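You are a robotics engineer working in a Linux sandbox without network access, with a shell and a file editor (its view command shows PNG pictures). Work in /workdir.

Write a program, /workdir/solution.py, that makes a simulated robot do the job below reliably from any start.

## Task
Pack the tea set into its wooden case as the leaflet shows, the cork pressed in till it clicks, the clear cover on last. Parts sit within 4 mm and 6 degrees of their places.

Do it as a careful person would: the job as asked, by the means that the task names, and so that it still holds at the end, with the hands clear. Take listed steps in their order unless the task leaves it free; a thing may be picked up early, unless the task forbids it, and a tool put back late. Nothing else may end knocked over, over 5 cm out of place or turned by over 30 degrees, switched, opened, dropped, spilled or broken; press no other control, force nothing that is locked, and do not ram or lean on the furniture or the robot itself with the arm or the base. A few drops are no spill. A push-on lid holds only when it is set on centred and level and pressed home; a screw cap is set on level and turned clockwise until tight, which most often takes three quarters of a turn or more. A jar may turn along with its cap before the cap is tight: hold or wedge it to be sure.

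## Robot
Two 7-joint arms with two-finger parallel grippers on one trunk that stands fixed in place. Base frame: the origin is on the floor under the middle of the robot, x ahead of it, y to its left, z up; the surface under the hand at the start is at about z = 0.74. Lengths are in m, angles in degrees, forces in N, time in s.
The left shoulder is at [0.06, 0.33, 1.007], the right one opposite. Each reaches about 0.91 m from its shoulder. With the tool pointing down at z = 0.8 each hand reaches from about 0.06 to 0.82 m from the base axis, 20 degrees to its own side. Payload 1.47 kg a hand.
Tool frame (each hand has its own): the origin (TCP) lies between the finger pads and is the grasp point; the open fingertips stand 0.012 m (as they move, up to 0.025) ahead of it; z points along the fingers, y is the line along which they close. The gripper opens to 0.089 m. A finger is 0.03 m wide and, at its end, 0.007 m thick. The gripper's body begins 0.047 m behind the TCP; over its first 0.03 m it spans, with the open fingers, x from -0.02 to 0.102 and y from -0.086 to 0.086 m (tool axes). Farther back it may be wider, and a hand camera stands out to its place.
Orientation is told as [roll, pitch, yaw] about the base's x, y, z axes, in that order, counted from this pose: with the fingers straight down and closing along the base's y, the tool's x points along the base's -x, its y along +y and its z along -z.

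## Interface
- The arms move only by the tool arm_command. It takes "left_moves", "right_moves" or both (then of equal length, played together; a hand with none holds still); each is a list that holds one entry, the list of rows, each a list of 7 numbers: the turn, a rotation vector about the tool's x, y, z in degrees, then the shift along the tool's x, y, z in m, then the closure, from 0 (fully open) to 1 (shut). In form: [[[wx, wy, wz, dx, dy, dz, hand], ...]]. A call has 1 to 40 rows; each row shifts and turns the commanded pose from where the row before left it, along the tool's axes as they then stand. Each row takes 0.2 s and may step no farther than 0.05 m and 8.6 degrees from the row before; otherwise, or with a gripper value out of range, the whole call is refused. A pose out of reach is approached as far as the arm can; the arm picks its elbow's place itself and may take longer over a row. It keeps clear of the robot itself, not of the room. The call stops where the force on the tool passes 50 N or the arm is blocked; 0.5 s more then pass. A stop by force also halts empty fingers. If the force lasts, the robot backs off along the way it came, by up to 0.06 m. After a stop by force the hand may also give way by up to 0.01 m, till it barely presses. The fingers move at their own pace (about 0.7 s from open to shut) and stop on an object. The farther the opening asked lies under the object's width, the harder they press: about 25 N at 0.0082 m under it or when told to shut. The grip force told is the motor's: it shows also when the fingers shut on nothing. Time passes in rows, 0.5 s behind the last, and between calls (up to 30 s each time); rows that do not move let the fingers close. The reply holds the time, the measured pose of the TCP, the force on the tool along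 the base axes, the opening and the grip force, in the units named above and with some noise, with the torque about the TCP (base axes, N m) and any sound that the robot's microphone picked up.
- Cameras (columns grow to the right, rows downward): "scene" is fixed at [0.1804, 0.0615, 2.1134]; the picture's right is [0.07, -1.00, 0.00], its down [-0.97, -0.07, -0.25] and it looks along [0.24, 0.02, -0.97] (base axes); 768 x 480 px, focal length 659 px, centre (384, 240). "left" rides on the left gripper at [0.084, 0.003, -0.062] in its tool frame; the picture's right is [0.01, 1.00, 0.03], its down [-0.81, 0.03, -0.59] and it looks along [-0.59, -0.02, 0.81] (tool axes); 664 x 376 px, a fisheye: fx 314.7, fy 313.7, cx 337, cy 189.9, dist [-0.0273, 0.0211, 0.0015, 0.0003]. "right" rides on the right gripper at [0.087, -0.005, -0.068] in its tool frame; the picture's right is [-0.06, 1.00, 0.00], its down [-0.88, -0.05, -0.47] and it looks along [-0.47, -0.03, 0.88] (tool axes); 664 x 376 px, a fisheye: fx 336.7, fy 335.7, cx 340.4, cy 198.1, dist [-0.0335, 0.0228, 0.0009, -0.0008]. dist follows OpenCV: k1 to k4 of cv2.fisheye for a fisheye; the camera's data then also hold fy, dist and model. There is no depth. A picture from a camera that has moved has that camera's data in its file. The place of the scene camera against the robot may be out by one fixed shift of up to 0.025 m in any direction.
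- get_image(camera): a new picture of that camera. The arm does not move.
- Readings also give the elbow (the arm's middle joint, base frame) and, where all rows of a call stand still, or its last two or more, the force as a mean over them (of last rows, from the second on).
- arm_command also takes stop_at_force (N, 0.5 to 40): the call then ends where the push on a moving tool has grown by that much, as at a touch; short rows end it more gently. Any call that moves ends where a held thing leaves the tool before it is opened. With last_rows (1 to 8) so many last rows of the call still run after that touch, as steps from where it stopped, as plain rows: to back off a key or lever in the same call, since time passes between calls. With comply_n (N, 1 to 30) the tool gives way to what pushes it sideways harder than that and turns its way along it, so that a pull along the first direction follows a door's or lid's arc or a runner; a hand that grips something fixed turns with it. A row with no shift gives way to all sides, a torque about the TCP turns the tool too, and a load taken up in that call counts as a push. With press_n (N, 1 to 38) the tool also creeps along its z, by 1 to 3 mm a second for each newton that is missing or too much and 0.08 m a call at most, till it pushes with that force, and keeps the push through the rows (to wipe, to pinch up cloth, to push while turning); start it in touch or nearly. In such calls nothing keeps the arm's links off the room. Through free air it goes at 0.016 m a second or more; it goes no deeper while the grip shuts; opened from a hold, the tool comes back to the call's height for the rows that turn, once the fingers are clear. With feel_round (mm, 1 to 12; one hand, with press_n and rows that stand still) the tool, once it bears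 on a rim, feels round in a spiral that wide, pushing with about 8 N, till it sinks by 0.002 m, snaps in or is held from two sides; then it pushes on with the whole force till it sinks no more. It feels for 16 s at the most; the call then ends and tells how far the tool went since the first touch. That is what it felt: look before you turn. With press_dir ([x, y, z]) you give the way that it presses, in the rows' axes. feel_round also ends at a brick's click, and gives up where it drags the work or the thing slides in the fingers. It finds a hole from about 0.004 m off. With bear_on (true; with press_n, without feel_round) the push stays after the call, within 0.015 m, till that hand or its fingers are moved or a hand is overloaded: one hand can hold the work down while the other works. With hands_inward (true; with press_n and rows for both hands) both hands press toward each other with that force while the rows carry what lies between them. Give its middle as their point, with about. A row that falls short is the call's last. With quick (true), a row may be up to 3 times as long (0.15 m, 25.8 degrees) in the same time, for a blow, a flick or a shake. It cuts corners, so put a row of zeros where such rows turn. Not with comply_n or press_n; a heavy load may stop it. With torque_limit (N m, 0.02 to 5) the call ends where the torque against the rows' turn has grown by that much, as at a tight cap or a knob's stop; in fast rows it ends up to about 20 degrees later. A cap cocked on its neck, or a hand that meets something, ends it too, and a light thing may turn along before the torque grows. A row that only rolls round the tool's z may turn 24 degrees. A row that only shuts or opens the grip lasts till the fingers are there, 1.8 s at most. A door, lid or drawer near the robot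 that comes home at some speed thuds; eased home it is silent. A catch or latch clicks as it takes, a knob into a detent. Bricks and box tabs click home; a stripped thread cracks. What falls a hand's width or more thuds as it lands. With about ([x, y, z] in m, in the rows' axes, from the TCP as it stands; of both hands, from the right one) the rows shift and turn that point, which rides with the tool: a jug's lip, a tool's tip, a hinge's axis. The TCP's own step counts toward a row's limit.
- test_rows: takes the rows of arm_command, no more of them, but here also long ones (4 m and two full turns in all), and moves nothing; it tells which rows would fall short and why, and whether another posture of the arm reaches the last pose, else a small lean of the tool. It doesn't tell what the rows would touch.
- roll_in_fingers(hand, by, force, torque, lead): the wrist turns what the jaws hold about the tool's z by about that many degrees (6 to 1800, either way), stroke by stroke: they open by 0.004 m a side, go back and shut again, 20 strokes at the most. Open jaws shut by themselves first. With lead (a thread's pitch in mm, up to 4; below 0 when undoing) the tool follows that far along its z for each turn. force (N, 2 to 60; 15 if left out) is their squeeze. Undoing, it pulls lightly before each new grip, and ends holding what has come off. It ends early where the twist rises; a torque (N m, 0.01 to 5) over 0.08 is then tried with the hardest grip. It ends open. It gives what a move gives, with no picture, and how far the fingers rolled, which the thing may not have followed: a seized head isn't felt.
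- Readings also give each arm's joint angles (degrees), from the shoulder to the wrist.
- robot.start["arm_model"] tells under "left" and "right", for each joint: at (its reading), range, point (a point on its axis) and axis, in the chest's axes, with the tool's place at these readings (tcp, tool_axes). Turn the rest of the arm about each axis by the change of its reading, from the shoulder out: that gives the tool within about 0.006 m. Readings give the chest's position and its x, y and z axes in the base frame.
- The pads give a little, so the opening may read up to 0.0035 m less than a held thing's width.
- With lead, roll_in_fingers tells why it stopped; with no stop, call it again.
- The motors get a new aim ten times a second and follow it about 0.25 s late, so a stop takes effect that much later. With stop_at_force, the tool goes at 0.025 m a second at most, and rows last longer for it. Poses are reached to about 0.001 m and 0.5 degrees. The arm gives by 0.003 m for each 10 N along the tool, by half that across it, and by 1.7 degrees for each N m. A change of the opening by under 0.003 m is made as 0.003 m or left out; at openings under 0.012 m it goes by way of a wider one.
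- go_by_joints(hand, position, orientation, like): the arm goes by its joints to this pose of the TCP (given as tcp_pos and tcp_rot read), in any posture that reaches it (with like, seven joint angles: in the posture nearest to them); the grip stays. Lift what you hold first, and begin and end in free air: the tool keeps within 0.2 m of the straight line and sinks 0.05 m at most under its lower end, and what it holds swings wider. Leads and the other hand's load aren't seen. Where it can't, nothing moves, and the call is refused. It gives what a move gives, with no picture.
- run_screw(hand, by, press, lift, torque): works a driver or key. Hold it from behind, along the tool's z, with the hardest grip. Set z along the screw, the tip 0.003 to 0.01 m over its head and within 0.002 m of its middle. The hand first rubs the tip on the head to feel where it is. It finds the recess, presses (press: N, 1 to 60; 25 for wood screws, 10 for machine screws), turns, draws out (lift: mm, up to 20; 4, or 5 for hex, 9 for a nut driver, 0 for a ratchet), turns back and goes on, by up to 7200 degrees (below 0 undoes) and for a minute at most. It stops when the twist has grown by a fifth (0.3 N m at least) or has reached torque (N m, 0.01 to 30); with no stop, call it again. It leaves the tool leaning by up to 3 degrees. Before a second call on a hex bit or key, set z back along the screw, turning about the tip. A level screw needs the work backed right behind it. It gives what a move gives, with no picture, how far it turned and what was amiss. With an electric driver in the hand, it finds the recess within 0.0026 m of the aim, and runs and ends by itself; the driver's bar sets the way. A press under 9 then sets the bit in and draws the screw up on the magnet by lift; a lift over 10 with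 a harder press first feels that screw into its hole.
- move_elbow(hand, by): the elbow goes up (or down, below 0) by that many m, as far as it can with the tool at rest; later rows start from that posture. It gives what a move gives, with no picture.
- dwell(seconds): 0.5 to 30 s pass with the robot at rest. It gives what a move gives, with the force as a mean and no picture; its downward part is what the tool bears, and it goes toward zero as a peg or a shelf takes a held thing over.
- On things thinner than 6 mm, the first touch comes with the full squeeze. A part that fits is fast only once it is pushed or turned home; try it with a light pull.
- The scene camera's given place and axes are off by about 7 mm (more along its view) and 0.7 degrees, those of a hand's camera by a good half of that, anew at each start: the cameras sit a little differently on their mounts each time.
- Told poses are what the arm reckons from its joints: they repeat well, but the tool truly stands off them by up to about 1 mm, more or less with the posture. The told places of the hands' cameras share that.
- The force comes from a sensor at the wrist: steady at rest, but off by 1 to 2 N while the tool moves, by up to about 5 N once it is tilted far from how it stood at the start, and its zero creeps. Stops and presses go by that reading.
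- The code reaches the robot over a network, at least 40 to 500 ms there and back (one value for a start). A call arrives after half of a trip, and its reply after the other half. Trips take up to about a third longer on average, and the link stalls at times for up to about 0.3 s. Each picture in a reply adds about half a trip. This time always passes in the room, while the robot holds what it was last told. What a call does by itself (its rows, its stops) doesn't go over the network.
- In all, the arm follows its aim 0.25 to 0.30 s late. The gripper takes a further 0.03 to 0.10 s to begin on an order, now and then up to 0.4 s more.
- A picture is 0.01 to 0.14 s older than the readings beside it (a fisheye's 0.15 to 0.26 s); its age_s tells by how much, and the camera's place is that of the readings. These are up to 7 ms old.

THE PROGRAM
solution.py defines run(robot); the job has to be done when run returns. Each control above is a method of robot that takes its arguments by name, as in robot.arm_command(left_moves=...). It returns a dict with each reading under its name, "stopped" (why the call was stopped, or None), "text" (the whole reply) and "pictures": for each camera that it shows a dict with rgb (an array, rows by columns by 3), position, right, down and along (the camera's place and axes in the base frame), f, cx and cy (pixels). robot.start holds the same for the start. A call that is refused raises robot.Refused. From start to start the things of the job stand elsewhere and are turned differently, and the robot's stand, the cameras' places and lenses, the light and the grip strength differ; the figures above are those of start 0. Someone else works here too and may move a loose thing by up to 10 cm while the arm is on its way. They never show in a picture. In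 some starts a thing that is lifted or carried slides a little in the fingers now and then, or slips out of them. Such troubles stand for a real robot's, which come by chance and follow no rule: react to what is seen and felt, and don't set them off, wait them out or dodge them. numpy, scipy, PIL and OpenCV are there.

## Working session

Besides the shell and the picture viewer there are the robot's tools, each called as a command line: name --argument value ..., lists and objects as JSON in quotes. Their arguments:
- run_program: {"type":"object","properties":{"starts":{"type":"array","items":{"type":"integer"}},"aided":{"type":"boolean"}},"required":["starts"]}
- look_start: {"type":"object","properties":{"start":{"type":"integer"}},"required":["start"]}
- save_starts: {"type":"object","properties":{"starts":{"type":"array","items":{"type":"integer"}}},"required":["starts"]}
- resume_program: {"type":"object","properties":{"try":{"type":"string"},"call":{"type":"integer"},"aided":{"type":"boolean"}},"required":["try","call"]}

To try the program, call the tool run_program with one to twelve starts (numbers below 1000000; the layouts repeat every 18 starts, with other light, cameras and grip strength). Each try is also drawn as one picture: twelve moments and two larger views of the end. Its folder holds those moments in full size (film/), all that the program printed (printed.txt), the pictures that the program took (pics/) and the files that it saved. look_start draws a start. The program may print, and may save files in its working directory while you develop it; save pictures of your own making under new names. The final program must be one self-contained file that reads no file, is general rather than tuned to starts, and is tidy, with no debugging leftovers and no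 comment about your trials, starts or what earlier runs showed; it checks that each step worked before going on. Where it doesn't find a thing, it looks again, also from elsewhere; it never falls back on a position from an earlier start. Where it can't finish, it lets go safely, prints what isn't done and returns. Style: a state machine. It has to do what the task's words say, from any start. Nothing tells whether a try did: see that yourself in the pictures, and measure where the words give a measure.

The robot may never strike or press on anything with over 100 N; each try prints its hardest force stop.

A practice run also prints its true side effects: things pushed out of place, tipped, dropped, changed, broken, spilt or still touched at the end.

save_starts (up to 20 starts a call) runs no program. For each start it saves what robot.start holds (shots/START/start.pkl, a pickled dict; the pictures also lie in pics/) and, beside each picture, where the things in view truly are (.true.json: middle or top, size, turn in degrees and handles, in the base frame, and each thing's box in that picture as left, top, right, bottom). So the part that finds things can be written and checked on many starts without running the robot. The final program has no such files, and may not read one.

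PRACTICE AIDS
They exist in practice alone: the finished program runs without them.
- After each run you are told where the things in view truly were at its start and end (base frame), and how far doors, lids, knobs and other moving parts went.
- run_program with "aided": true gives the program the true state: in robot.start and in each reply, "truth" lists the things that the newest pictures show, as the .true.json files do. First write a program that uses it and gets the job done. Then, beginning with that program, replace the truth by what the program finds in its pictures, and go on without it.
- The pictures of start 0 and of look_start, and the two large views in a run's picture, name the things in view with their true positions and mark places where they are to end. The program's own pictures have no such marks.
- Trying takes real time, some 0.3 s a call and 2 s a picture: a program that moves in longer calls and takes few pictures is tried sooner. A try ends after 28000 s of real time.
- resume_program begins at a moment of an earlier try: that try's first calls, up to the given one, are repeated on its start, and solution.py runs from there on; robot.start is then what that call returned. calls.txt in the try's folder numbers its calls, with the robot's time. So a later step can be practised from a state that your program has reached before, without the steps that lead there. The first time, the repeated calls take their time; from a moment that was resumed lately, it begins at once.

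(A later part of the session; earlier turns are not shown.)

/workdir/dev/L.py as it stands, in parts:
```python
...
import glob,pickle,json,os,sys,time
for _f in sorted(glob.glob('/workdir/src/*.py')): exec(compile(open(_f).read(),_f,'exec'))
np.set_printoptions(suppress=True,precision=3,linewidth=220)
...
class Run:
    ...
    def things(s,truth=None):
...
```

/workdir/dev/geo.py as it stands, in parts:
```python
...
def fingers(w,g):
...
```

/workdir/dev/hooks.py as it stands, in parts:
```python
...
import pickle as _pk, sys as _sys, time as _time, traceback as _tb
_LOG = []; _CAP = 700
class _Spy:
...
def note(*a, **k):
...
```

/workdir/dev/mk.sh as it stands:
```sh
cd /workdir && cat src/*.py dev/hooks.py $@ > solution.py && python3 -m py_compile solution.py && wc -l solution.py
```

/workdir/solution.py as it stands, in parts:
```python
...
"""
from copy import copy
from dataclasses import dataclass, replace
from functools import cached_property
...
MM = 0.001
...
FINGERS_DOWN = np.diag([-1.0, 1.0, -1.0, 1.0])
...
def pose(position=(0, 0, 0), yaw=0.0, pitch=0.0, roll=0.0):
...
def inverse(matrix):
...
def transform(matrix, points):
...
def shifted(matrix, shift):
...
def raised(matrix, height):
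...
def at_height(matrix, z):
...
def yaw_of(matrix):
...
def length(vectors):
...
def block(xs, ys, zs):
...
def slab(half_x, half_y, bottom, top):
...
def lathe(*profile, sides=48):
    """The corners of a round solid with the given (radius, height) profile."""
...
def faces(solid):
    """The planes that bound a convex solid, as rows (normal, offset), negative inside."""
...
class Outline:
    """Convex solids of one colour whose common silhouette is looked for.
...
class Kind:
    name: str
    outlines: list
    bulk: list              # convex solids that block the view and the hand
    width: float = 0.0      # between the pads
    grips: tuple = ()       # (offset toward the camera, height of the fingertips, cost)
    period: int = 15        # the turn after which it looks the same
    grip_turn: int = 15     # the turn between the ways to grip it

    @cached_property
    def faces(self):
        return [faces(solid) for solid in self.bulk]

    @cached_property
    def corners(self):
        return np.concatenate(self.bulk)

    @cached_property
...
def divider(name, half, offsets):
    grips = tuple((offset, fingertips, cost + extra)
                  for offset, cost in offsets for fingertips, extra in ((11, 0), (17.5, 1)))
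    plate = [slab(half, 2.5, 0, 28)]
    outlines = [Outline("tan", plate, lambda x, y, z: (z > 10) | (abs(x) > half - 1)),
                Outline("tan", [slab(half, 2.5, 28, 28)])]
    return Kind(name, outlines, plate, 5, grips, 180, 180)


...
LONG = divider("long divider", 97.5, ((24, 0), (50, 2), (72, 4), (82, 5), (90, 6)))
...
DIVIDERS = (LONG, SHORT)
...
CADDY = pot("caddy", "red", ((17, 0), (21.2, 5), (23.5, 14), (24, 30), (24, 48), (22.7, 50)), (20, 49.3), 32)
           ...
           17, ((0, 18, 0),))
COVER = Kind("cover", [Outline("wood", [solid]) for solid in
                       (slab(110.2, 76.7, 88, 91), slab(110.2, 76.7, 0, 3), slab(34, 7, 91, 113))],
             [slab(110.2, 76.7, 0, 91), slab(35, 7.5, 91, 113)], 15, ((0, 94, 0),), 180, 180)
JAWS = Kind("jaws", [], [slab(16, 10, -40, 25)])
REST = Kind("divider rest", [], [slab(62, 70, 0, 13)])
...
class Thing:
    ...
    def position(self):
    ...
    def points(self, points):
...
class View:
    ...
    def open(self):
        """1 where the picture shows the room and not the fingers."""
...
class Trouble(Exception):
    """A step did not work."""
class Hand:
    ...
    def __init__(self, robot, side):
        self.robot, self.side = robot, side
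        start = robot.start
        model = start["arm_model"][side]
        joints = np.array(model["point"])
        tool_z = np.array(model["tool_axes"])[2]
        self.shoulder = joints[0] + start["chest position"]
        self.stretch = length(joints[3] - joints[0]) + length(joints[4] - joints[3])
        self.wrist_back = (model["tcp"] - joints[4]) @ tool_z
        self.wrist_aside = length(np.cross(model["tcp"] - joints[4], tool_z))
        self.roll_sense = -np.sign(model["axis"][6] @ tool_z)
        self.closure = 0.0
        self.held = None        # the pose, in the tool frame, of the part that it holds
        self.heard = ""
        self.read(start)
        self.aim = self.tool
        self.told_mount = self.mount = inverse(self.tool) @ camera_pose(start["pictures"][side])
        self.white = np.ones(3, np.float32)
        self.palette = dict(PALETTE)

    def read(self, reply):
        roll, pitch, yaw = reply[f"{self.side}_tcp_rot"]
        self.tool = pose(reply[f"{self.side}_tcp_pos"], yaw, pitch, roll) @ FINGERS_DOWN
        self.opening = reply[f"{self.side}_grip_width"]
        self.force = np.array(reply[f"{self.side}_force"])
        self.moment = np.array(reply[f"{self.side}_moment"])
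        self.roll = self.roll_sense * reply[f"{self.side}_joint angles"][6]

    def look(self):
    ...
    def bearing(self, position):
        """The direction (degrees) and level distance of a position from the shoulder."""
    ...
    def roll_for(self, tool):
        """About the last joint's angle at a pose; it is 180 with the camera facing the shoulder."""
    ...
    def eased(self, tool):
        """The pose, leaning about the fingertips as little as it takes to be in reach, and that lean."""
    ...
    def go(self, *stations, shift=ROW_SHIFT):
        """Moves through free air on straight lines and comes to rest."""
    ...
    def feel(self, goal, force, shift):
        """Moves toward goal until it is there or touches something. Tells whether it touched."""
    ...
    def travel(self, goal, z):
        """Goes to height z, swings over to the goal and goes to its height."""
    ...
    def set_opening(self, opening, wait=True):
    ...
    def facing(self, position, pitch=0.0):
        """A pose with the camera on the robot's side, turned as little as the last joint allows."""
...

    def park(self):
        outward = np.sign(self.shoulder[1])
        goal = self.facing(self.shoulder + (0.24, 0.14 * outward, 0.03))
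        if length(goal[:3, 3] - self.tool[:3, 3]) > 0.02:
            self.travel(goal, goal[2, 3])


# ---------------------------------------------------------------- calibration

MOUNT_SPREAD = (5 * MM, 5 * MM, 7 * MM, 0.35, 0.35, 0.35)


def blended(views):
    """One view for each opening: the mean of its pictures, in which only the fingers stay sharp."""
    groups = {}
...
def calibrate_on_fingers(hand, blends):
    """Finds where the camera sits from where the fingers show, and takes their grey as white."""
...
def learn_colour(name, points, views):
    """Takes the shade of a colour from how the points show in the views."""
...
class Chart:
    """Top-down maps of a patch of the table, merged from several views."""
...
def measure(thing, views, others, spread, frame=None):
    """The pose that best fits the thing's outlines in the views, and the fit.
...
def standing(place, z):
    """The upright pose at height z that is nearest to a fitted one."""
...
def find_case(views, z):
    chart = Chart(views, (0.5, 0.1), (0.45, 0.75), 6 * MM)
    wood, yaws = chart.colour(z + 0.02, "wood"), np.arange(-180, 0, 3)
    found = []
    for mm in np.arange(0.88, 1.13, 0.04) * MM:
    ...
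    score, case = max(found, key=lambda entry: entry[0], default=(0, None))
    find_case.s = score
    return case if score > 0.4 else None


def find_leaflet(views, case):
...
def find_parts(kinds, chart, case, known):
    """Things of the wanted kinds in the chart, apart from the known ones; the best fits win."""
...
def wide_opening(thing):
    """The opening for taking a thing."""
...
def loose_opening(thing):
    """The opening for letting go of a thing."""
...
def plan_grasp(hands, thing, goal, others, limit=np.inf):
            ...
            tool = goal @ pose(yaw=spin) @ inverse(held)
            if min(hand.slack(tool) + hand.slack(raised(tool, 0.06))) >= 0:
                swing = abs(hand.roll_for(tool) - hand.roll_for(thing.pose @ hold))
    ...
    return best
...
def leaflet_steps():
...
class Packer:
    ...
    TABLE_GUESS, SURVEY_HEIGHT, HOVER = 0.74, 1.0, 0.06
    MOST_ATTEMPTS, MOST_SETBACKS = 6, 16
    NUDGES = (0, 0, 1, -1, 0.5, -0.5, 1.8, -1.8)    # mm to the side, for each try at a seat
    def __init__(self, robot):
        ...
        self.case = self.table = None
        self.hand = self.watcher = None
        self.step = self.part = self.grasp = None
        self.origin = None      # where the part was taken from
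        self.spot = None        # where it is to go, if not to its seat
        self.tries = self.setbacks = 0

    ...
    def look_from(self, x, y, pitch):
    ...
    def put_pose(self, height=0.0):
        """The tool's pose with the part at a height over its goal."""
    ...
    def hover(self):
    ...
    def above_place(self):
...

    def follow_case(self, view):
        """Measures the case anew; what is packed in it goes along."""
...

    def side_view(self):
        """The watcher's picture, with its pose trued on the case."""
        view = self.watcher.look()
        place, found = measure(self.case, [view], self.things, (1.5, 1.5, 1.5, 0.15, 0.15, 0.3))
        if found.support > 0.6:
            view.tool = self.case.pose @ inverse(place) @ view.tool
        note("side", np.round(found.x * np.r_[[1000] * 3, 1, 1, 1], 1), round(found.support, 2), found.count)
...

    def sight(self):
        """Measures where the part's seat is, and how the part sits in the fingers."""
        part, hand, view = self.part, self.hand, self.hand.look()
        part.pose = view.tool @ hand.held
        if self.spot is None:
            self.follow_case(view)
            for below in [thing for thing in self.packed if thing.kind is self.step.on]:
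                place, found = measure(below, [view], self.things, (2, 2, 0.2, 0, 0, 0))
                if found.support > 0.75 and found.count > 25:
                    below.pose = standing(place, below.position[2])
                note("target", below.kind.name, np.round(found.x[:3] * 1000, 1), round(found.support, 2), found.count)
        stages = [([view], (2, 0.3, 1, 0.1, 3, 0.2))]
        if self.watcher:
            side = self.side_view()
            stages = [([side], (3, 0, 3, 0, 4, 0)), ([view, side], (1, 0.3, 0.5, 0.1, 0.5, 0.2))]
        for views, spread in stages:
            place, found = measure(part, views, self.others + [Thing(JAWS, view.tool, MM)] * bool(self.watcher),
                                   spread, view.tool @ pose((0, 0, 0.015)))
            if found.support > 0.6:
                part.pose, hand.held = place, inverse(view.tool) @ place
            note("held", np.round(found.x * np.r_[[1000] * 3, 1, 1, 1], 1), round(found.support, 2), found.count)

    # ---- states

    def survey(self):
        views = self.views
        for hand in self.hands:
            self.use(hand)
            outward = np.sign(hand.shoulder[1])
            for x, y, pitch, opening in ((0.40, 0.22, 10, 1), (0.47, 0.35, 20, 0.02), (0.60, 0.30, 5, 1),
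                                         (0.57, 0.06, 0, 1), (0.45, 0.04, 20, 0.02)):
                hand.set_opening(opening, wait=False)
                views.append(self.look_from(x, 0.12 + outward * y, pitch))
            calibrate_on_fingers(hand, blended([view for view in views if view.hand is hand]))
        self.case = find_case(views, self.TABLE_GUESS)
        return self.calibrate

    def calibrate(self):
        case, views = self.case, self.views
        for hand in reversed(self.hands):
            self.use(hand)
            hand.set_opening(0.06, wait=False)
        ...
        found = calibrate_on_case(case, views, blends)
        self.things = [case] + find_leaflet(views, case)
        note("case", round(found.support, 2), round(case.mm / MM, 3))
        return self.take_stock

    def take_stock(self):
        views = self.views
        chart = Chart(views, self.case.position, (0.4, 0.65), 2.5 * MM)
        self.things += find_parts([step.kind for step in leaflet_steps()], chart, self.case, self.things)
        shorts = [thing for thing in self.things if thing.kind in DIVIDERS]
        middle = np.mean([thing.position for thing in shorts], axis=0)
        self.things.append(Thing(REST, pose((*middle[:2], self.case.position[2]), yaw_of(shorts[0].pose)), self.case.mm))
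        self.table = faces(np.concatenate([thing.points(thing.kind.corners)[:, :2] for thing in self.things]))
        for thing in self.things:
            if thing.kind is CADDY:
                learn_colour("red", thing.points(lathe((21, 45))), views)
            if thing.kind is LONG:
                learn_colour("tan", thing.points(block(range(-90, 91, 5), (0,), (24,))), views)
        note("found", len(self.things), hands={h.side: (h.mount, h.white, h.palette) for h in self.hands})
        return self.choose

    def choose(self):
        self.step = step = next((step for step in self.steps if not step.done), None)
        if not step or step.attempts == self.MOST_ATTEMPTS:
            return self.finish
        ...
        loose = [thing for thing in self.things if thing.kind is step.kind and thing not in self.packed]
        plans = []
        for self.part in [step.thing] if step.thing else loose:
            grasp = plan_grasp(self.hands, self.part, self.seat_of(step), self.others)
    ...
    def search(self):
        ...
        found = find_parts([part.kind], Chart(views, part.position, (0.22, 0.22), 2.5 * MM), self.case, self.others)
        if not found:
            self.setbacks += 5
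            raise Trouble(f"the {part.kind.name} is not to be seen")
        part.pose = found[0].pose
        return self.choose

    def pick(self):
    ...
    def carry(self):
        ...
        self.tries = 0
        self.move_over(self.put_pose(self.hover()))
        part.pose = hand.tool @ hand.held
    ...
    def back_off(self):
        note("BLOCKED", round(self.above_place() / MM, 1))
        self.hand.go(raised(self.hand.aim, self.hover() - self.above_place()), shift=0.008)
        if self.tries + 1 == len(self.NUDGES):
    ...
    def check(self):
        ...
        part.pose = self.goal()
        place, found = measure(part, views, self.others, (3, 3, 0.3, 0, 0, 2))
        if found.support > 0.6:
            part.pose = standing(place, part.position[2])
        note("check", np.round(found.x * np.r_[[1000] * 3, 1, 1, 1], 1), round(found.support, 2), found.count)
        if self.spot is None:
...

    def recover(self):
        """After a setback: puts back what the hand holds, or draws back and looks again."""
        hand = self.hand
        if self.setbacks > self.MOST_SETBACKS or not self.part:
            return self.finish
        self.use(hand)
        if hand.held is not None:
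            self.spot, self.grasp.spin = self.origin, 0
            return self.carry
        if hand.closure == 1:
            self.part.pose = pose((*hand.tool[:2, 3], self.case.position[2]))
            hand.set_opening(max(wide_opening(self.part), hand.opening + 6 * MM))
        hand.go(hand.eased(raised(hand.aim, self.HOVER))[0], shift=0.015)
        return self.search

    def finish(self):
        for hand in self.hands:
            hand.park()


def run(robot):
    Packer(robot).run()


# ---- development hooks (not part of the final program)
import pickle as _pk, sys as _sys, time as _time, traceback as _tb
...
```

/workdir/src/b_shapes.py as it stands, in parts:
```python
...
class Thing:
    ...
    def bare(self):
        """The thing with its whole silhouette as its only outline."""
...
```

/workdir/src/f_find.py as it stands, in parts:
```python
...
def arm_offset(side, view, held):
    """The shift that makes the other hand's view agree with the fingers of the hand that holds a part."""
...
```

```bash
cd /workdir; cat > dev/ed.py <<'E'
def sub(f,*pairs):
    p='/workdir/src/'+f+'.py';s=open(p).read()
    for a,b in zip(pairs[::2],pairs[1::2]):
        assert s.count(a)==1,(f,s.count(a),a[:70])
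        s=s.replace(a,b)
    open(p,'w').write(s)
def method(f,name,new):
    """replaces a def (top level or method) by new text ('' deletes)"""
    import ast
    p='/workdir/src/'+f+'.py';s=open(p).read();L=s.split('\n')
    n=[x for x in ast.walk(ast.parse(s)) if isinstance(x,(ast.FunctionDef,ast.ClassDef)) and x.name==name]
    if len(n)>1: n=[x for x in n if x.col_offset==len(new.lstrip('\n'))-len(new.lstrip())]
    assert len(n)==1,(name,len(n));n=n[0]
    a=min([n.lineno]+[d.lineno for d in n.decorator_list])-1
    if new: L[a:n.end_lineno]=new.strip('\n').split('\n')
    else: del L[a:n.end_lineno+(1 if n.col_offset else 2)]
    open(p,'w').write('\n'.join(L))
E
cd dev; python3 - <<'E'
from ed import *
sub('a_head','from copy import copy\n','from contextlib import suppress\nfrom copy import copy\n')
sub('b_shapes','''[Outline("wood", [solid]) for solid in
                       (slab(110.2, 76.7, 88, 91), slab(110.2, 76.7, 0, 3), slab(34, 7, 91, 113))],''','''[Outline("wood", [slab(110.2, 76.7, 88, 91)]), Outline("wood", [slab(34, 7.5, 91, 113)])],''',
 '15, ((0, 94, 0),), 180, 180)','16, ((0, 94, 0),), 180, 180, 0.11)',
 '''the turn between the ways to grip it
''','''the turn between the ways to grip it
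    hover: float = 0.06     # how high over its seat (m) it is brought in
''',
 '''    plate = [slab(half, 2.5, 0, 28)]
''','''    plate = [np.r_[slab(half, 2.5, 0.6, 27.4), slab(half - 0.6, 2.5, 0, 28)]]
''')
sub('g_plan','raised(tool, 0.06)','raised(tool, thing.kind.hover)')
sub('d_hand','''        self.roll_sense = -np.sign(model["axis"][6] @ tool_z)
''','''        self.swing_sense, self.roll_sense = np.sign(model["axis"][0][2]), -np.sign(model["axis"][6] @ tool_z)
''','''        self.moment = np.array(reply[f"{self.side}_moment"])
        self.roll = self.roll_sense * reply[f"{self.side}_joint angles"][6]
''','''        self.joints = reply[f"{self.side}_joint angles"]
        self.twist, self.roll = abs(self.joints[2]), self.roll_sense * self.joints[6]
''')
method('d_hand','park','''
    def park(self):
        """Moves out of the way and untwists the upper arm, which winds up over many moves."""
        goal = self.facing(self.shoulder + (0.24, 0.14 * np.sign(self.shoulder[1]), 0.03))
        if length(goal[:3, 3] - self.tool[:3, 3]) > 0.02:
            self.travel(goal, goal[2, 3])
        if self.twist > 25:
            like = np.array([self.swing_sense * self.bearing(goal[:3, 3])[0], -40, 0, 140, 0, 80,
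                             self.roll_sense * self.roll_for(goal)])
            with suppress(self.robot.Refused):
                self.read(self.robot.go_by_joints(hand=self.side, position=goal[:3, 3].tolist(), like=like.tolist(),
                                                  orientation=[0, 0, float(yaw_of(goal @ FINGERS_DOWN))]))
                self.aim = self.tool
''')
H='h_pack'
method(H,'hover','');method(H,'side_view','''
    def side_view(self):
        view = self.watcher.look()
        view.tool = shifted(view.tool, self.watcher_offset)
        return view
''')
sub(H,'self.put_pose(self.hover())','self.put_pose(part.kind.hover)','self.hover() - self.above_place()','self.part.kind.hover - self.above_place()',
'''        self.hand = self.watcher = None
''','''        self.hand = self.watcher = None
        self.watcher_offset = np.zeros(3)
''','self.tries = self.setbacks = 0','self.surveys = self.tries = self.setbacks = 0')
method(H,'use','''
    def missing(self):
        kinds = [step.kind for step in leaflet_steps()]
        for thing in self.things:
            if thing.kind in kinds:
                kinds.remove(thing.kind)
        return kinds

    def use(self, hand):
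        for other in self.hands:
            if other is not hand:
                other.park()
        if hand.twist > 60 and hand.held is None:
            hand.park()
        self.hand, self.watcher = hand, None
''')
method(H,'follow_case','''
    def move_case(self, place):
        """Takes note of the case's new place; what is packed in it goes along."""
        change = standing(place, self.case.position[2]) @ inverse(self.case.pose)
        for thing in [self.case] + self.packed:
            thing.pose = change @ thing.pose

    def follow_case(self, view):
        """Measures the case anew. Tells whether it is still about where it was."""
        place, found = measure(self.case, [view], self.things, (1.5, 1.5, 0.2, 0.03, 0.03, 0.7))
        if found.support > 0.7 and found.count > 60:
            self.move_case(place)
        note("target case", np.round(found.x * np.r_[[1000] * 3, 1, 1, 1], 1), round(found.support, 2), found.count)
        return found.support > 0.45
''')
method(H,'sight','''
    def sight(self):
        """Measures where the part's seat is, and how the part sits in the fingers."""
        part, hand, view = self.part, self.hand, self.hand.look()
        part.pose = view.tool @ hand.held
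        if self.spot is None:
            self.follow_case(view)
            for below in [thing for thing in self.packed if thing.kind is self.step.on]:
                place, found = measure(below, [view], self.things, (2, 2, 0.2, 0, 0, 0))
                if found.support > 0.75 and found.count > 25:
                    below.pose = standing(place, below.position[2])
                note("target", below.kind.name, np.round(found.x[:3] * 1000, 1), round(found.support, 2), found.count)
        others, stages = self.others, [([view], (2, 0.3, 1, 0.1, 3, 0.2))]
        if self.watcher:
            side = self.watcher.look()
            self.watcher_offset = arm_offset(side, view, part)
            side.tool = shifted(side.tool, self.watcher_offset)
            others.append(Thing(JAWS, view.tool, MM))
            stages = [([side], (3, 0, 3, 0, 4, 0)), ([view, side], (1, 0.3, 0.5, 0.1, 0.5, 0.2))]
        for views, spread in stages:
            place, found = measure(part.bare() if self.watcher else part, views, others, spread, view.tool @ pose((0, 0, 0.015)))
            if found.support > 0.6:
                part.pose, hand.held = place, inverse(view.tool) @ place
            note("held", np.round(found.x * np.r_[[1000] * 3, 1, 1, 1], 1), round(found.support, 2), found.count)
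''')
method(H,'survey','''
    def survey(self):
        """Looks over the whole table with both hands, from other places each time."""
        self.views = views = []
        ahead, aside, _ = transform(pose(yaw=130 * self.surveys), (0.07 * bool(self.surveys), 0, 0))
        self.surveys += 1
        for hand in self.hands:
            self.use(hand)
            outward = np.sign(hand.shoulder[1])
            for x, y, pitch, opening in ((0.40, 0.22, 10, 1), (0.47, 0.35, 20, 0.02), (0.60, 0.30, 5, 1),
                                         (0.57, 0.06, 0, 1), (0.45, 0.04, 20, 0.02)):
                hand.set_opening(opening, wait=False)
                views.append(self.look_from(x + ahead, 0.12 + outward * (y + aside), pitch))
            if not self.things:
                calibrate_on_fingers(hand, blended([view for view in views if view.hand is hand]))
        return self.take_stock if self.things else self.calibrate
''')
sub(H,'''        case, views = self.case, self.views
        for hand in reversed''','''        views = self.views
        case = find_case(views, self.TABLE_GUESS)
        for hand in reversed''','''        self.things = [case] + find_leaflet(views, case)
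        note("case", round(found.support, 2), round(case.mm / MM, 3))
''','''        note("case", round(found.support, 2), round(case.mm / MM, 3))
        if found.support < 0.6:
            raise Trouble("the case does not show clearly")
        self.case, self.things = case, [case] + find_leaflet(views, case)
''')
sub('f_find','''    find_case.s = score
    return case if score > 0.4 else None
''','''    if score < 0.4:
        raise Trouble("the case is not to be seen")
    return case
''')
method(H,'take_stock','''
    def take_stock(self):
        case, views = self.case, self.views
        found = find_parts(self.missing(), Chart(views, case.position, (0.4, 0.65), 2.5 * MM), case, self.things)
        self.things += found
        dividers = [thing for thing in found if thing.kind in DIVIDERS]
        if len(dividers) > 1:
            middle = np.mean([thing.position for thing in dividers], axis=0)
            self.things.append(Thing(REST, pose((*middle[:2], case.position[2]), yaw_of(dividers[0].pose)), case.mm))
        if not self.step:
            self.table = faces(np.concatenate([thing.points(thing.kind.corners)[:, :2] for thing in self.things]))
        for thing in found:
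            if thing.kind is CADDY:
                learn_colour("red", thing.points(lathe((21, 45))), views)
            if thing.kind is LONG:
                learn_colour("tan", thing.points(block(range(-90, 91, 5), (0,), (24,))), views)
        note("found", len(self.things), hands={h.side: (h.mount, h.white, h.palette) for h in self.hands})
        return self.survey if self.missing() and self.surveys < 3 else self.choose
''')
sub(H,'''        plans = []
''','''        if not loose and not step.thing:
            return self.survey
        plans = []
''','''        if not found:
            self.setbacks += 5
            raise Trouble(f"the {part.kind.name} is not to be seen")
        part.pose = found[0].pose
        return self.choose
''','''        self.things, self.part, self.step.thing = self.others + found, None, None
        note("SEARCH", len(found))
        return self.choose if found else self.survey
''','''        place, found = measure(part, views, self.others, (3, 3, 0.3, 0, 0, 2))
        if found.support > 0.6:
            part.pose = standing(place, part.position[2])
        note("check"''','''        place, found = measure(part, views, self.others, (3, 3, 0.3, 0, 0, 2))
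        if found.support > 0.6:
            part.pose = standing(place, part.position[2])
        note("check"''')
method(H,'recover','''
    def recover(self):
        """After a setback: puts back what the hand holds, or draws back and looks again."""
        hand = self.hand
        if self.setbacks > self.MOST_SETBACKS or self.surveys > self.MOST_SURVEYS:
            return self.finish
        if not self.part:
            return self.survey
        if hand.held is not None:
            self.use(hand)
            self.spot, self.grasp.spin = self.origin, 0
            return self.carry
        if hand.closure == 1:
            self.part.pose = pose((*hand.tool[:2, 3], self.case.position[2]))
            hand.set_opening(max(wide_opening(self.part), hand.opening + 6 * MM))
        hand.go(hand.eased(raised(hand.aim, self.HOVER))[0], shift=0.015)
        self.use(hand)
        return self.search
''')
sub(H,'MOST_ATTEMPTS, MOST_SETBACKS = 6, 16','MOST_ATTEMPTS, MOST_SETBACKS, MOST_SURVEYS = 6, 16, 4',
'if not step or step.attempts == self.MOST_ATTEMPTS:','if not step or step.attempts == self.MOST_ATTEMPTS or self.surveys > self.MOST_SURVEYS:')
method(H,'finish','''
    def finish(self):
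        hand = self.hand
        if hand.held is not None:
            hand.held = None
            hand.feel(at_height(hand.aim, self.case.position[2]), 4, 3 * MM)
            hand.set_opening(loose_opening(self.part))
        self.use(hand)
        hand.park()
''')
E
cd ..; sed -i 's/_CAP = 700/_CAP = 600/' dev/hooks.py; sh dev/mk.sh; python3 -m pyflakes solution.py 2>/dev/null | head
```

```text
1510 solution.py
```

run_program --starts '[3,19,22,23,24,25]' --aided true

```text
start 3: the program ran to its end; ended at 537 s after 327 calls; force stops 0; side effects: none; picture: runs/016_start3/film.png
truly, at the start (base frame, m): long divider middle [0.62, 0.364, 0.762], turned -76.0 degrees; short divider middle [0.553, 0.357, 0.762], turned 96.0 degrees; short divider middle [0.582, 0.356, 0.762], turned 98.0 degrees; small blue cup middle [0.627, 0.157, 0.763], turned -97.0 degrees; small blue cup middle [0.433, 0.332, 0.763], turned 150.0 degrees; small blue cup middle [0.284, -0.053, 0.763], turned 43.0 degrees; white brewing mug middle [0.312, -0.15, 0.765], turned -109.0 degrees; steel infuser middle [0.26, -0.207, 0.762], turned 38.0 degrees; white mug lid middle [0.371, -0.066, 0.757], turned -21.0 degrees; small red caddy middle [0.439, 0.473, 0.767], turned -116.0 degrees; tea frog middle [0.335, 0.197, 0.769], turned 3.0 degrees; clear cover middle [0.528, -0.192, 0.799], turned -115.0 degrees; cork stopper middle [0.324, 0.033, 0.752], turned -164.0 degrees; tea set case middle [0.474, 0.1, 0.757], turned -95.0 degrees; divider rest middle [0.599, 0.361, 0.748], turned -84.0 degrees; leaflet middle [0.8, 0.037, 0.874], turned -95.0 degrees
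truly, at the end (base frame, m): long divider middle [0.475, 0.102, 0.765], turned -94.0 degrees; short divider middle [0.472, 0.068, 0.765], turned -4.0 degrees; short divider middle [0.478, 0.136, 0.765], turned -4.0 degrees; small blue cup middle [0.447, 0.174, 0.772], turned -100.0 degrees; small blue cup middle [0.441, 0.105, 0.772], turned 115.0 degrees; small blue cup middle [0.437, 0.036, 0.772], turned 69.0 degrees; white brewing mug middle [0.513, 0.172, 0.774], turned -68.0 degrees; steel infuser middle [0.514, 0.173, 0.787], turned 93.0 degrees; white mug lid middle [0.515, 0.174, 0.817], turned 4.0 degrees; small red caddy middle [0.504, 0.036, 0.776], turned -164.0 degrees; tea frog middle [0.51, 0.1, 0.778], turned -86.0 degrees; clear cover middle [0.476, 0.103, 0.809], turned -94.0 degrees; cork stopper middle [0.504, 0.036, 0.806], turned -135.0 degrees; green mailer left inner wall middle [0.334, -0.536, 0.743], turned to -0.0 degrees (shut 90.0, open 0.0); green mailer left wall top middle [0.332, -0.571, 0.743], turned to -0.0 degrees (shut 90.0, open 0.0); green mailer left outer wall middle [0.329, -0.608, 0.743], turned to -0.0 degrees (shut 90.0, open 0.0)
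truly, parts that move: green mailer left inner wall turns from 90 (shut) to 0 (open) degrees: -0 at the start, -0 to -0 on the way, -0 at the end; green mailer left wall top turns from 90 (shut) to 0 (open) degrees: -0 at the start, -0 to -0 on the way, -0 at the end; green mailer left outer wall turns from 90 (shut) to 0 (open) degrees: -0 at the start, -0 to -0 on the way, -0 at the end; green mailer left front ear turns from 90 (shut) to 0 (open) degrees: -0 at the start, -0 to -0 on the way, -0 at the end
The tea set is packed.

start 19: the program ran to its end; ended at 547 s after 317 calls; force stops 0; side effects: none; picture: runs/016_start19/film.png
truly, at the start (base frame, m): long divider middle [0.519, 0.602, 0.757], turned -77.0 degrees; short divider middle [0.444, 0.584, 0.757], turned 99.0 degrees; short divider middle [0.492, 0.591, 0.757], turned 99.0 degrees; small blue cup middle [0.62, 0.458, 0.758], turned 176.0 degrees; small blue cup middle [0.368, 0.178, 0.758], turned -116.0 degrees; small blue cup middle [0.503, 0.036, 0.758], turned 71.0 degrees; white brewing mug middle [0.344, 0.259, 0.76], turned -86.0 degrees; steel infuser middle [0.336, 0.675, 0.757], turned -154.0 degrees; white mug lid middle [0.375, 0.55, 0.752], turned -44.0 degrees; small red caddy middle [0.306, 0.456, 0.762], turned 18.0 degrees; tea frog middle [0.414, -0.054, 0.764], turned -57.0 degrees; clear cover middle [0.65, 0.081, 0.796], turned -76.0 degrees; cork stopper middle [0.597, 0.632, 0.747], turned 103.0 degrees; divider rest middle [0.492, 0.591, 0.743], turned -81.0 degrees; tea set case middle [0.515, 0.319, 0.752], turned -77.0 degrees
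truly, at the end (base frame, m): long divider middle [0.517, 0.317, 0.76], turned -77.0 degrees; short divider middle [0.525, 0.282, 0.76], turned 13.0 degrees; short divider middle [0.508, 0.352, 0.76], turned 13.0 degrees; small blue cup middle [0.466, 0.379, 0.767], turned 175.0 degrees; small blue cup middle [0.482, 0.31, 0.767], turned -87.0 degrees; small blue cup middle [0.498, 0.239, 0.767], turned 99.0 degrees; white brewing mug middle [0.533, 0.399, 0.77], turned -58.0 degrees; steel infuser middle [0.533, 0.399, 0.784], turned 158.0 degrees; white mug lid middle [0.531, 0.399, 0.815], turned -75.0 degrees; small red caddy middle [0.57, 0.256, 0.772], turned -14.0 degrees; tea frog middle [0.552, 0.326, 0.774], turned -134.0 degrees; clear cover middle [0.518, 0.317, 0.806], turned -77.0 degrees; cork stopper middle [0.571, 0.256, 0.803], turned 70.0 degrees; divider rest middle [0.492, 0.591, 0.743], turned -81.0 degrees; green mailer left front ear middle [0.52, -0.433, 0.737], turned to -0.0 degrees (shut 90.0, open 0.0); green mailer front wall middle [0.544, -0.538, 0.737], turned to 0.0 degrees (shut 90.0, open 0.0)
truly, parts that move: green mailer left front ear turns from 90 (shut) to 0 (open) degrees: -0 at the start, -0 to -0 on the way, -0 at the end; green mailer front wall turns from 90 (shut) to 0 (open) degrees: 0 at the start, 0 to 0 on the way, 0 at the end; green mailer left inner wall turns from 90 (shut) to 0 (open) degrees: -0 at the start, -0 to -0 on the way, -0 at the end; green mailer left wall top turns from 90 (shut) to 0 (open) degrees: -0 at the start, -0 to -0 on the way, -0 at the end
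The tea set is packed.

start 22: the program ran to its end; ended at 696 s after 347 calls; force stops 0; side effects: none; picture: runs/016_start22/film.png
truly, at the start (base frame, m): long divider middle [0.408, 0.534, 0.766], turned -62.0 degrees; short divider middle [0.345, 0.496, 0.766], turned 119.0 degrees; short divider middle [0.385, 0.518, 0.766], turned 119.0 degrees; small blue cup middle [0.573, 0.09, 0.767], turned 82.0 degrees; small blue cup middle [0.408, 0.086, 0.767], turned 124.0 degrees; small blue cup middle [0.266, 0.64, 0.767], turned 55.0 degrees; white brewing mug middle [0.495, 0.041, 0.77], turned -60.0 degrees; steel infuser middle [0.263, 0.459, 0.766], turned 142.0 degrees; white mug lid middle [0.321, 0.012, 0.762], turned -35.0 degrees; small red caddy middle [0.347, 0.179, 0.772], turned 27.0 degrees; tea frog middle [0.313, 0.347, 0.774], turned -109.0 degrees; clear cover middle [0.634, -0.128, 0.804], turned 11.0 degrees; cork stopper middle [0.612, 0.334, 0.757], turned 60.0 degrees; divider rest middle [0.385, 0.518, 0.753], turned -61.0 degrees; tea set case middle [0.473, 0.282, 0.762], turned -74.0 degrees; leaflet middle [0.799, 0.258, 0.878], turned -81.0 degrees
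truly, at the end (base frame, m): long divider middle [0.474, 0.281, 0.77], turned -74.0 degrees; short divider middle [0.484, 0.248, 0.77], turned 16.0 degrees; short divider middle [0.464, 0.314, 0.77], turned 16.0 degrees; small blue cup middle [0.423, 0.338, 0.777], turned 113.0 degrees; small blue cup middle [0.46, 0.205, 0.777], turned 140.0 degrees; small blue cup middle [0.442, 0.272, 0.777], turned -4.0 degrees; white brewing mug middle [0.486, 0.354, 0.779], turned -33.0 degrees; steel infuser middle [0.487, 0.356, 0.792], turned 113.0 degrees; white mug lid middle [0.488, 0.357, 0.822], turned 30.0 degrees; small red caddy middle [0.526, 0.223, 0.781], turned 45.0 degrees; tea frog middle [0.507, 0.291, 0.783], turned 179.0 degrees; clear cover middle [0.475, 0.28, 0.814], turned 106.0 degrees; cork stopper middle [0.526, 0.223, 0.81], turned 45.0 degrees; divider rest middle [0.385, 0.518, 0.753], turned -61.0 degrees; green mailer left front ear middle [0.435, -0.484, 0.747], turned to -0.0 degrees (shut 90.0, open 0.0); green mailer front wall middle [0.453, -0.589, 0.747], turned to 0.0 degrees (shut 90.0, open 0.0)
truly, parts that move: green mailer left front ear turns from 90 (shut) to 0 (open) degrees: -0 at the start, -0 to -0 on the way, -0 at the end; green mailer front wall turns from 90 (shut) to 0 (open) degrees: 0 at the start, 0 to 0 on the way, 0 at the end; green mailer left inner wall turns from 90 (shut) to 0 (open) degrees: -0 at the start, -0 to -0 on the way, -0 at the end
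Setback in pick: the part slipped out of the fingers.
Setback in pick: the part slipped out of the fingers.
The tea set is packed.

start 23: the program ran to its end; ended at 585 s after 335 calls; force stops 0; side effects: none; picture: runs/016_start23/film.png
truly, at the start (base frame, m): long divider middle [0.663, 0.336, 0.761], turned -113.0 degrees; short divider middle [0.586, 0.353, 0.761], turned 62.0 degrees; short divider middle [0.617, 0.353, 0.761], turned 68.0 degrees; small blue cup middle [0.774, 0.302, 0.762], turned 46.0 degrees; small blue cup middle [0.37, -0.031, 0.762], turned -17.0 degrees; small blue cup middle [0.447, 0.482, 0.762], turned 154.0 degrees; white brewing mug middle [0.47, -0.12, 0.764], turned -4.0 degrees; steel infuser middle [0.477, 0.368, 0.761], turned 88.0 degrees; white mug lid middle [0.322, -0.175, 0.756], turned -155.0 degrees; small red caddy middle [0.709, 0.098, 0.766], turned -169.0 degrees; tea frog middle [0.353, 0.095, 0.769], turned 173.0 degrees; clear cover middle [0.584, -0.327, 0.8], turned -60.0 degrees; cork stopper middle [0.433, 0.228, 0.751], turned -32.0 degrees; tea set case middle [0.563, 0.075, 0.756], turned -72.0 degrees; divider rest middle [0.617, 0.353, 0.747], turned -112.0 degrees; leaflet middle [0.851, 0.027, 0.872], turned -98.0 degrees
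truly, at the end (base frame, m): long divider middle [0.563, 0.072, 0.764], turned -71.0 degrees; short divider middle [0.574, 0.037, 0.764], turned 19.0 degrees; short divider middle [0.552, 0.106, 0.764], turned 19.0 degrees; small blue cup middle [0.507, 0.13, 0.772], turned 20.0 degrees; small blue cup middle [0.552, -0.005, 0.772], turned -29.0 degrees; small blue cup middle [0.53, 0.059, 0.772], turned 98.0 degrees; white brewing mug middle [0.574, 0.155, 0.774], turned 29.0 degrees; steel infuser middle [0.574, 0.156, 0.788], turned 64.0 degrees; white mug lid middle [0.574, 0.157, 0.819], turned -103.0 degrees; small red caddy middle [0.622, 0.018, 0.776], turned 179.0 degrees; tea frog middle [0.599, 0.082, 0.778], turned 100.0 degrees; clear cover middle [0.564, 0.071, 0.81], turned -71.0 degrees; cork stopper middle [0.622, 0.019, 0.807], turned -45.0 degrees; green mailer left inner wall middle [0.374, -0.544, 0.741], turned to -0.0 degrees (shut 90.0, open 0.0); green mailer left wall top middle [0.369, -0.58, 0.741], turned to -0.0 degrees (shut 90.0, open 0.0); green mailer left front ear middle [0.28, -0.619, 0.741], turned to -0.0 degrees (shut 90.0, open 0.0)
truly, parts that move: green mailer left inner wall turns from 90 (shut) to 0 (open) degrees: -0 at the start, -0 to -0 on the way, -0 at the end; green mailer left wall top turns from 90 (shut) to 0 (open) degrees: -0 at the start, -0 to -0 on the way, -0 at the end; green mailer left front ear turns from 90 (shut) to 0 (open) degrees: -0 at the start, -0 to -0 on the way, -0 at the end
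The tea set is packed.

start 24: the program ran to its end; ended at 910 s after 521 calls; force stops 0; side effects: none; picture: runs/016_start24/film.png
truly, at the start (base frame, m): long divider middle [0.746, 0.252, 0.758], turned -86.0 degrees; short divider middle [0.677, 0.273, 0.758], turned 92.0 degrees; short divider middle [0.724, 0.274, 0.758], turned 93.0 degrees; small blue cup middle [0.409, -0.243, 0.758], turned 113.0 degrees; small blue cup middle [0.394, 0.17, 0.758], turned 17.0 degrees; small blue cup middle [0.56, 0.269, 0.758], turned 21.0 degrees; white brewing mug middle [0.703, 0.112, 0.761], turned -95.0 degrees; steel infuser middle [0.453, 0.289, 0.758], turned -36.0 degrees; white mug lid middle [0.358, -0.038, 0.753], turned 95.0 degrees; small red caddy middle [0.494, 0.399, 0.763], turned -30.0 degrees; tea frog middle [0.371, 0.089, 0.765], turned -166.0 degrees; clear cover middle [0.566, -0.225, 0.795], turned 75.0 degrees; cork stopper middle [0.462, -0.156, 0.748], turned 87.0 degrees; tea set case middle [0.557, 0.035, 0.753], turned -102.0 degrees; divider rest middle [0.724, 0.274, 0.744], turned -88.0 degrees
truly, at the end (base frame, m): long divider middle [0.557, 0.037, 0.761], turned 78.0 degrees; short divider middle [0.55, 0.003, 0.761], turned -12.0 degrees; short divider middle [0.564, 0.071, 0.761], turned -12.0 degrees; small blue cup middle [0.508, -0.024, 0.768], turned 132.0 degrees; small blue cup middle [0.525, 0.043, 0.768], turned 6.0 degrees; small blue cup middle [0.538, 0.111, 0.768], turned 9.0 degrees; white brewing mug middle [0.602, 0.101, 0.77], turned -106.0 degrees; steel infuser middle [0.601, 0.101, 0.783], turned -47.0 degrees; white mug lid middle [0.6, 0.101, 0.813], turned 127.0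 degrees; small red caddy middle [0.578, -0.042, 0.772], turned -70.0 degrees; tea frog middle [0.588, 0.029, 0.774], turned 81.0 degrees; clear cover middle [0.534, -0.047, 0.819], turned 84.0 degrees; cork stopper middle [0.578, -0.042, 0.802], turned 76.0 degrees; green mailer left inner wall middle [0.339, -0.579, 0.738], turned to -0.0 degrees (shut 90.0, open 0.0); green mailer left wall top middle [0.332, -0.614, 0.738], turned to -0.0 degrees (shut 90.0, open 0.0); green mailer left outer wall middle [0.324, -0.65, 0.738], turned to -0.0 degrees (shut 90.0, open 0.0)
truly, parts that move: green mailer left inner wall turns from 90 (shut) to 0 (open) degrees: -0 at the start, -0 to -0 on the way, -0 at the end; green mailer left wall top turns from 90 (shut) to 0 (open) degrees: -0 at the start, -0 to -0 on the way, -0 at the end; green mailer left outer wall turns from 90 (shut) to 0 (open) degrees: -0 at the start, -0 to -0 on the way, -0 at the end; green mailer left front ear turns from 90 (shut) to 0 (open) degrees: -0 at the start, -0 to -0 on the way, -0 at the end; green mailer left back ear turns from 90 (shut) to 0 (open) degrees: 0 at the start, 0 to 0 on the way, 0 at the end
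Setback in back_off: the frog does not go in.
Setback in carry: the part slipped out of the fingers.
Not done: cover.

start 25: the program ran to its end; ended at 631 s after 328 calls; force stops 0; side effects: none; picture: runs/016_start25/film.png
truly, at the start (base frame, m): long divider middle [0.44, 0.641, 0.764], turned -65.0 degrees; short divider middle [0.356, 0.601, 0.764], turned 115.0 degrees; short divider middle [0.398, 0.621, 0.764], turned 115.0 degrees; small blue cup middle [0.639, 0.428, 0.765], turned -69.0 degrees; small blue cup middle [0.337, 0.419, 0.765], turned -57.0 degrees; small blue cup middle [0.505, 0.014, 0.765], turned -118.0 degrees; white brewing mug middle [0.533, -0.088, 0.767], turned -135.0 degrees; steel infuser middle [0.433, -0.085, 0.764], turned 82.0 degrees; white mug lid middle [0.282, 0.613, 0.759], turned -141.0 degrees; small red caddy middle [0.465, 0.14, 0.769], turned -117.0 degrees; tea frog middle [0.371, 0.276, 0.771], turned -87.0 degrees; clear cover middle [0.643, 0.104, 0.801], turned -74.0 degrees; cork stopper middle [0.364, 0.116, 0.754], turned 29.0 degrees; divider rest middle [0.398, 0.621, 0.75], turned -65.0 degrees; tea brick middle [0.718, -0.25, 0.752], turned -50.0 degrees; tea set case middle [0.51, 0.341, 0.759], turned -72.0 degrees
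truly, at the end (base frame, m): long divider middle [0.51, 0.342, 0.767], turned -72.0 degrees; short divider middle [0.521, 0.309, 0.767], turned 18.0 degrees; short divider middle [0.5, 0.375, 0.767], turned 18.0 degrees; small blue cup middle [0.458, 0.394, 0.774], turned -62.0 degrees; small blue cup middle [0.478, 0.333, 0.774], turned -103.0 degrees; small blue cup middle [0.498, 0.265, 0.774], turned -85.0 degrees; white brewing mug middle [0.519, 0.416, 0.776], turned -87.0 degrees; steel infuser middle [0.519, 0.415, 0.789], turned 145.0 degrees; white mug lid middle [0.518, 0.416, 0.819], turned 178.0 degrees; small red caddy middle [0.567, 0.292, 0.778], turned -98.0 degrees; tea frog middle [0.542, 0.355, 0.78], turned -153.0 degrees; clear cover middle [0.511, 0.342, 0.81], turned -72.0 degrees; cork stopper middle [0.568, 0.292, 0.807], turned 61.0 degrees; divider rest middle [0.398, 0.621, 0.75], turned -65.0 degrees; tea set case middle [0.51, 0.343, 0.759], turned -72.0 degrees; green mailer left front ear middle [0.542, -0.468, 0.745], turned to -0.0 degrees (shut 90.0, open 0.0)
truly, parts that move: green mailer left front ear turns from 90 (shut) to 0 (open) degrees: -0 at the start, -0 to -0 on the way, -0 at the end; green mailer left inner wall turns from 90 (shut) to 0 (open) degrees: -0 at the start, -0 to -0 on the way, -0 at the end; green mailer left wall top turns from 90 (shut) to 0 (open) degrees: -0 at the start, -0 to -0 on the way, -0 at the end
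Setback in locate: the cup is not where it was.
The tea set is packed.
```

```bash
cd /workdir; python3 dev/lg.py 016 '^press|[A-Z]{4}' | cut -c1-110 | grep -v 'BLOCKED.*frog'; python3 dev/lg.py 016_start24 'held|lower True|grip|BLOCK|locate |plan' 150 200 | grep -v state | head -22; python3 dev/t17.py 016 2>/dev/null | head -0; cd dev; python3 t17.py 016 2>/dev/null
```

```text
== 016_start19
197 press -3.7 [-7.2 1.6 25.4] False  
198 press -3.9 [-11.1 2.2 37.4] False  
== 016_start22
54 STOP 4 (left hand): the held thing left the tool; the commanded pose is now the pick  
54 TROUBLE pick the part slipped out of the fingers long divider 
62 SEARCH 1  
148 STOP 4 (left hand): the held thing left the tool; the commanded pose is now the pick  
148 TROUBLE pick the part slipped out of the fingers caddy 
156 SEARCH 1  
229 press -5.3 [-5.7 2.2 24.6] False  
230 press -5.4 [-8. 1.9 37.4] False  
== 016_start23
72 BLOCKED 7.0 long divider 
214 press -2.5 [-5.4 3.3 24.6] False  
215 press -2.8 [-9.9 6.9 36.8] False  
== 016_start24
206 TROUBLE back_off the frog does not go in frog 
273 press -4.4 [-5.4 -4. 24.2] False  
274 press -4.7 [-9.8 -6.4 39. ] False  
384 STOP 9 (right hand): the held thing left the tool; the commanded pose is now the carry  
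384 TROUBLE carry the part slipped out of the fingers cover 
392 SEARCH 0  
== 016_start25
198 press -3.5 [-8.8 2.3 24.3] False  
199 press -3.9 [-12.6 1.1 37.6] False  
246 LOST 0.05 6 1.9 cup 
246 TROUBLE locate the cup is not where it was cup 
253 SEARCH 1  
== 016_start3
119 BLOCKED 21.2 short divider 
209 press -3.7 [-4.7 4.4 25.2] False  
210 press -4.1 [-7.3 5.9 37.5] False  
== 016_start24
150 locate 0.92 37 0.4  ERR -0.1 -1.0 0.4 166.0 0.0 0.0
153 grip 33.6 [-0.6 0 0.2]  
156 held [1.9 0.2 0.5 0 -0.2 0 ] 0.98 40  ERR 0.9 0.5 3.3 168.5 0.5 3.0
158 held [0.1 0 -0.6 0 0.2 0 ] 0.95 39  ERR 0.8 0.3 4.2 168.5 0.3 3.0
162 lower True [1. 0.3 -4.7 0 0 -0.3] [-0.7 -0.1 0.3]  
162 BLOCKED 4.7 frog 
164 held [0.4 0.1 0.3 0 -1.1 0 ] 0.95 39  ERR 0.6 1.0 4.1 168.5 1.4 3.0
166 held [0 -0.1 -0.6 0 0.3 0 ] 0.92 37  ERR 0.7 0.9 5.0 168.0 0.2 2.0
168 lower True [-1. -0.2 -4.6 0 0.6 0.4] [-0.1 -0.5 0.1]  
168 BLOCKED 4.6 frog 
170 held [0.4 0.1 0.2 0 -0.8 0 ] 1.0 41  ERR 0.7 0.7 4.1 168.0 1.0 2.0
172 held [-0.1 0 -0.7 0 0.5 0 ] 0.9 37  ERR 0.4 1.2 4.8 168.5 0.1 1.0
175 lower True [0.5 -0.2 -5.2 0.2 -0.4 -0.2] [0 -0.4 0.4]  
175 BLOCKED 5.2 frog 
177 held [0.4 0 0.2 0 -0.8 0 ] 0.95 39  ERR 0.9 1.7 4.5 168.6 1.4 2.0
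179 held [0 0 -0.5 0 0.2 0 ] 0.93 38  ERR 0.5 1.9 5.5 168.6 0.2 1.0
181 lower True [0.6 0.2 -4.8 -0.1 0.1 -0.2] [-0.7 -0.3 0.3]  
181 BLOCKED 4.8 frog 
183 held [0.3 0 0.3 0 -0.9 0 ] 0.98 40  ERR -0.2 1.5 4.6 168.5 1.1 1.0
185 held [-0.1 0 -0.5 0 0.6 0 ] 0.9 36  ERR 0.0 1.9 5.5 168.1 0.2 0.0
187 lower True [-0.3 0.3 -5.3 -0.2 0 0.3] [-0.3 -0.3 0 ]  
016_start19/
   l [ -66  -45   -5   73  -28   28 -107] [ 20  42  64 167  17  92 173] elbow z 1.1902
   r [ -27  -51  -33   51  -25   30 -163] [ 60  52  44 139  13  92 151] elbow z 1.1429
016_start22/
   l [ -54  -54  -29   35  -22   29 -102] [ 39  63  61 173  16  92 172] elbow z 1.0931
   r [ -26  -61  -40   55  -34   30 -164] [ 71  51  46 140  24  95  97] elbow z 1.1549
016_start23/
   l [-165  -42   -5   35  -60   26 -124] [ 37  67 149 148  24  94 175] elbow z 1.073
   r [ -26  -58  -38   53  -32   28 -164] [ 56  50  41 148  17  93 121] elbow z 1.154
016_start24/
   l [ -32  -41  -64   45  -37   28 -139] [ 89  67  49 149   4  96 168] elbow z 1.0789
   r [ -30  -54  -36   59  -28   28 -166] [ 46  48  34 152  16  94  95] elbow z 1.1661
016_start25/
   l [ -79  -46  -29   78  -29   26 -108] [ 35  42  64 164  18  92 173] elbow z 1.188
   r [ -26  -53  -35   52  -28   32 -163] [ 64  52  42 140  12  92 150] elbow z 1.147
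016_start3/l
   l [-103  -66    6   87  -33   27  -93] [ 34  40  64 161  38 100 170] elbow z 1.1599
   r [ -27  -65  -41   59  -38   47 -164] [ 69  48  41 140  24 100  90] elbow z 1.163
```

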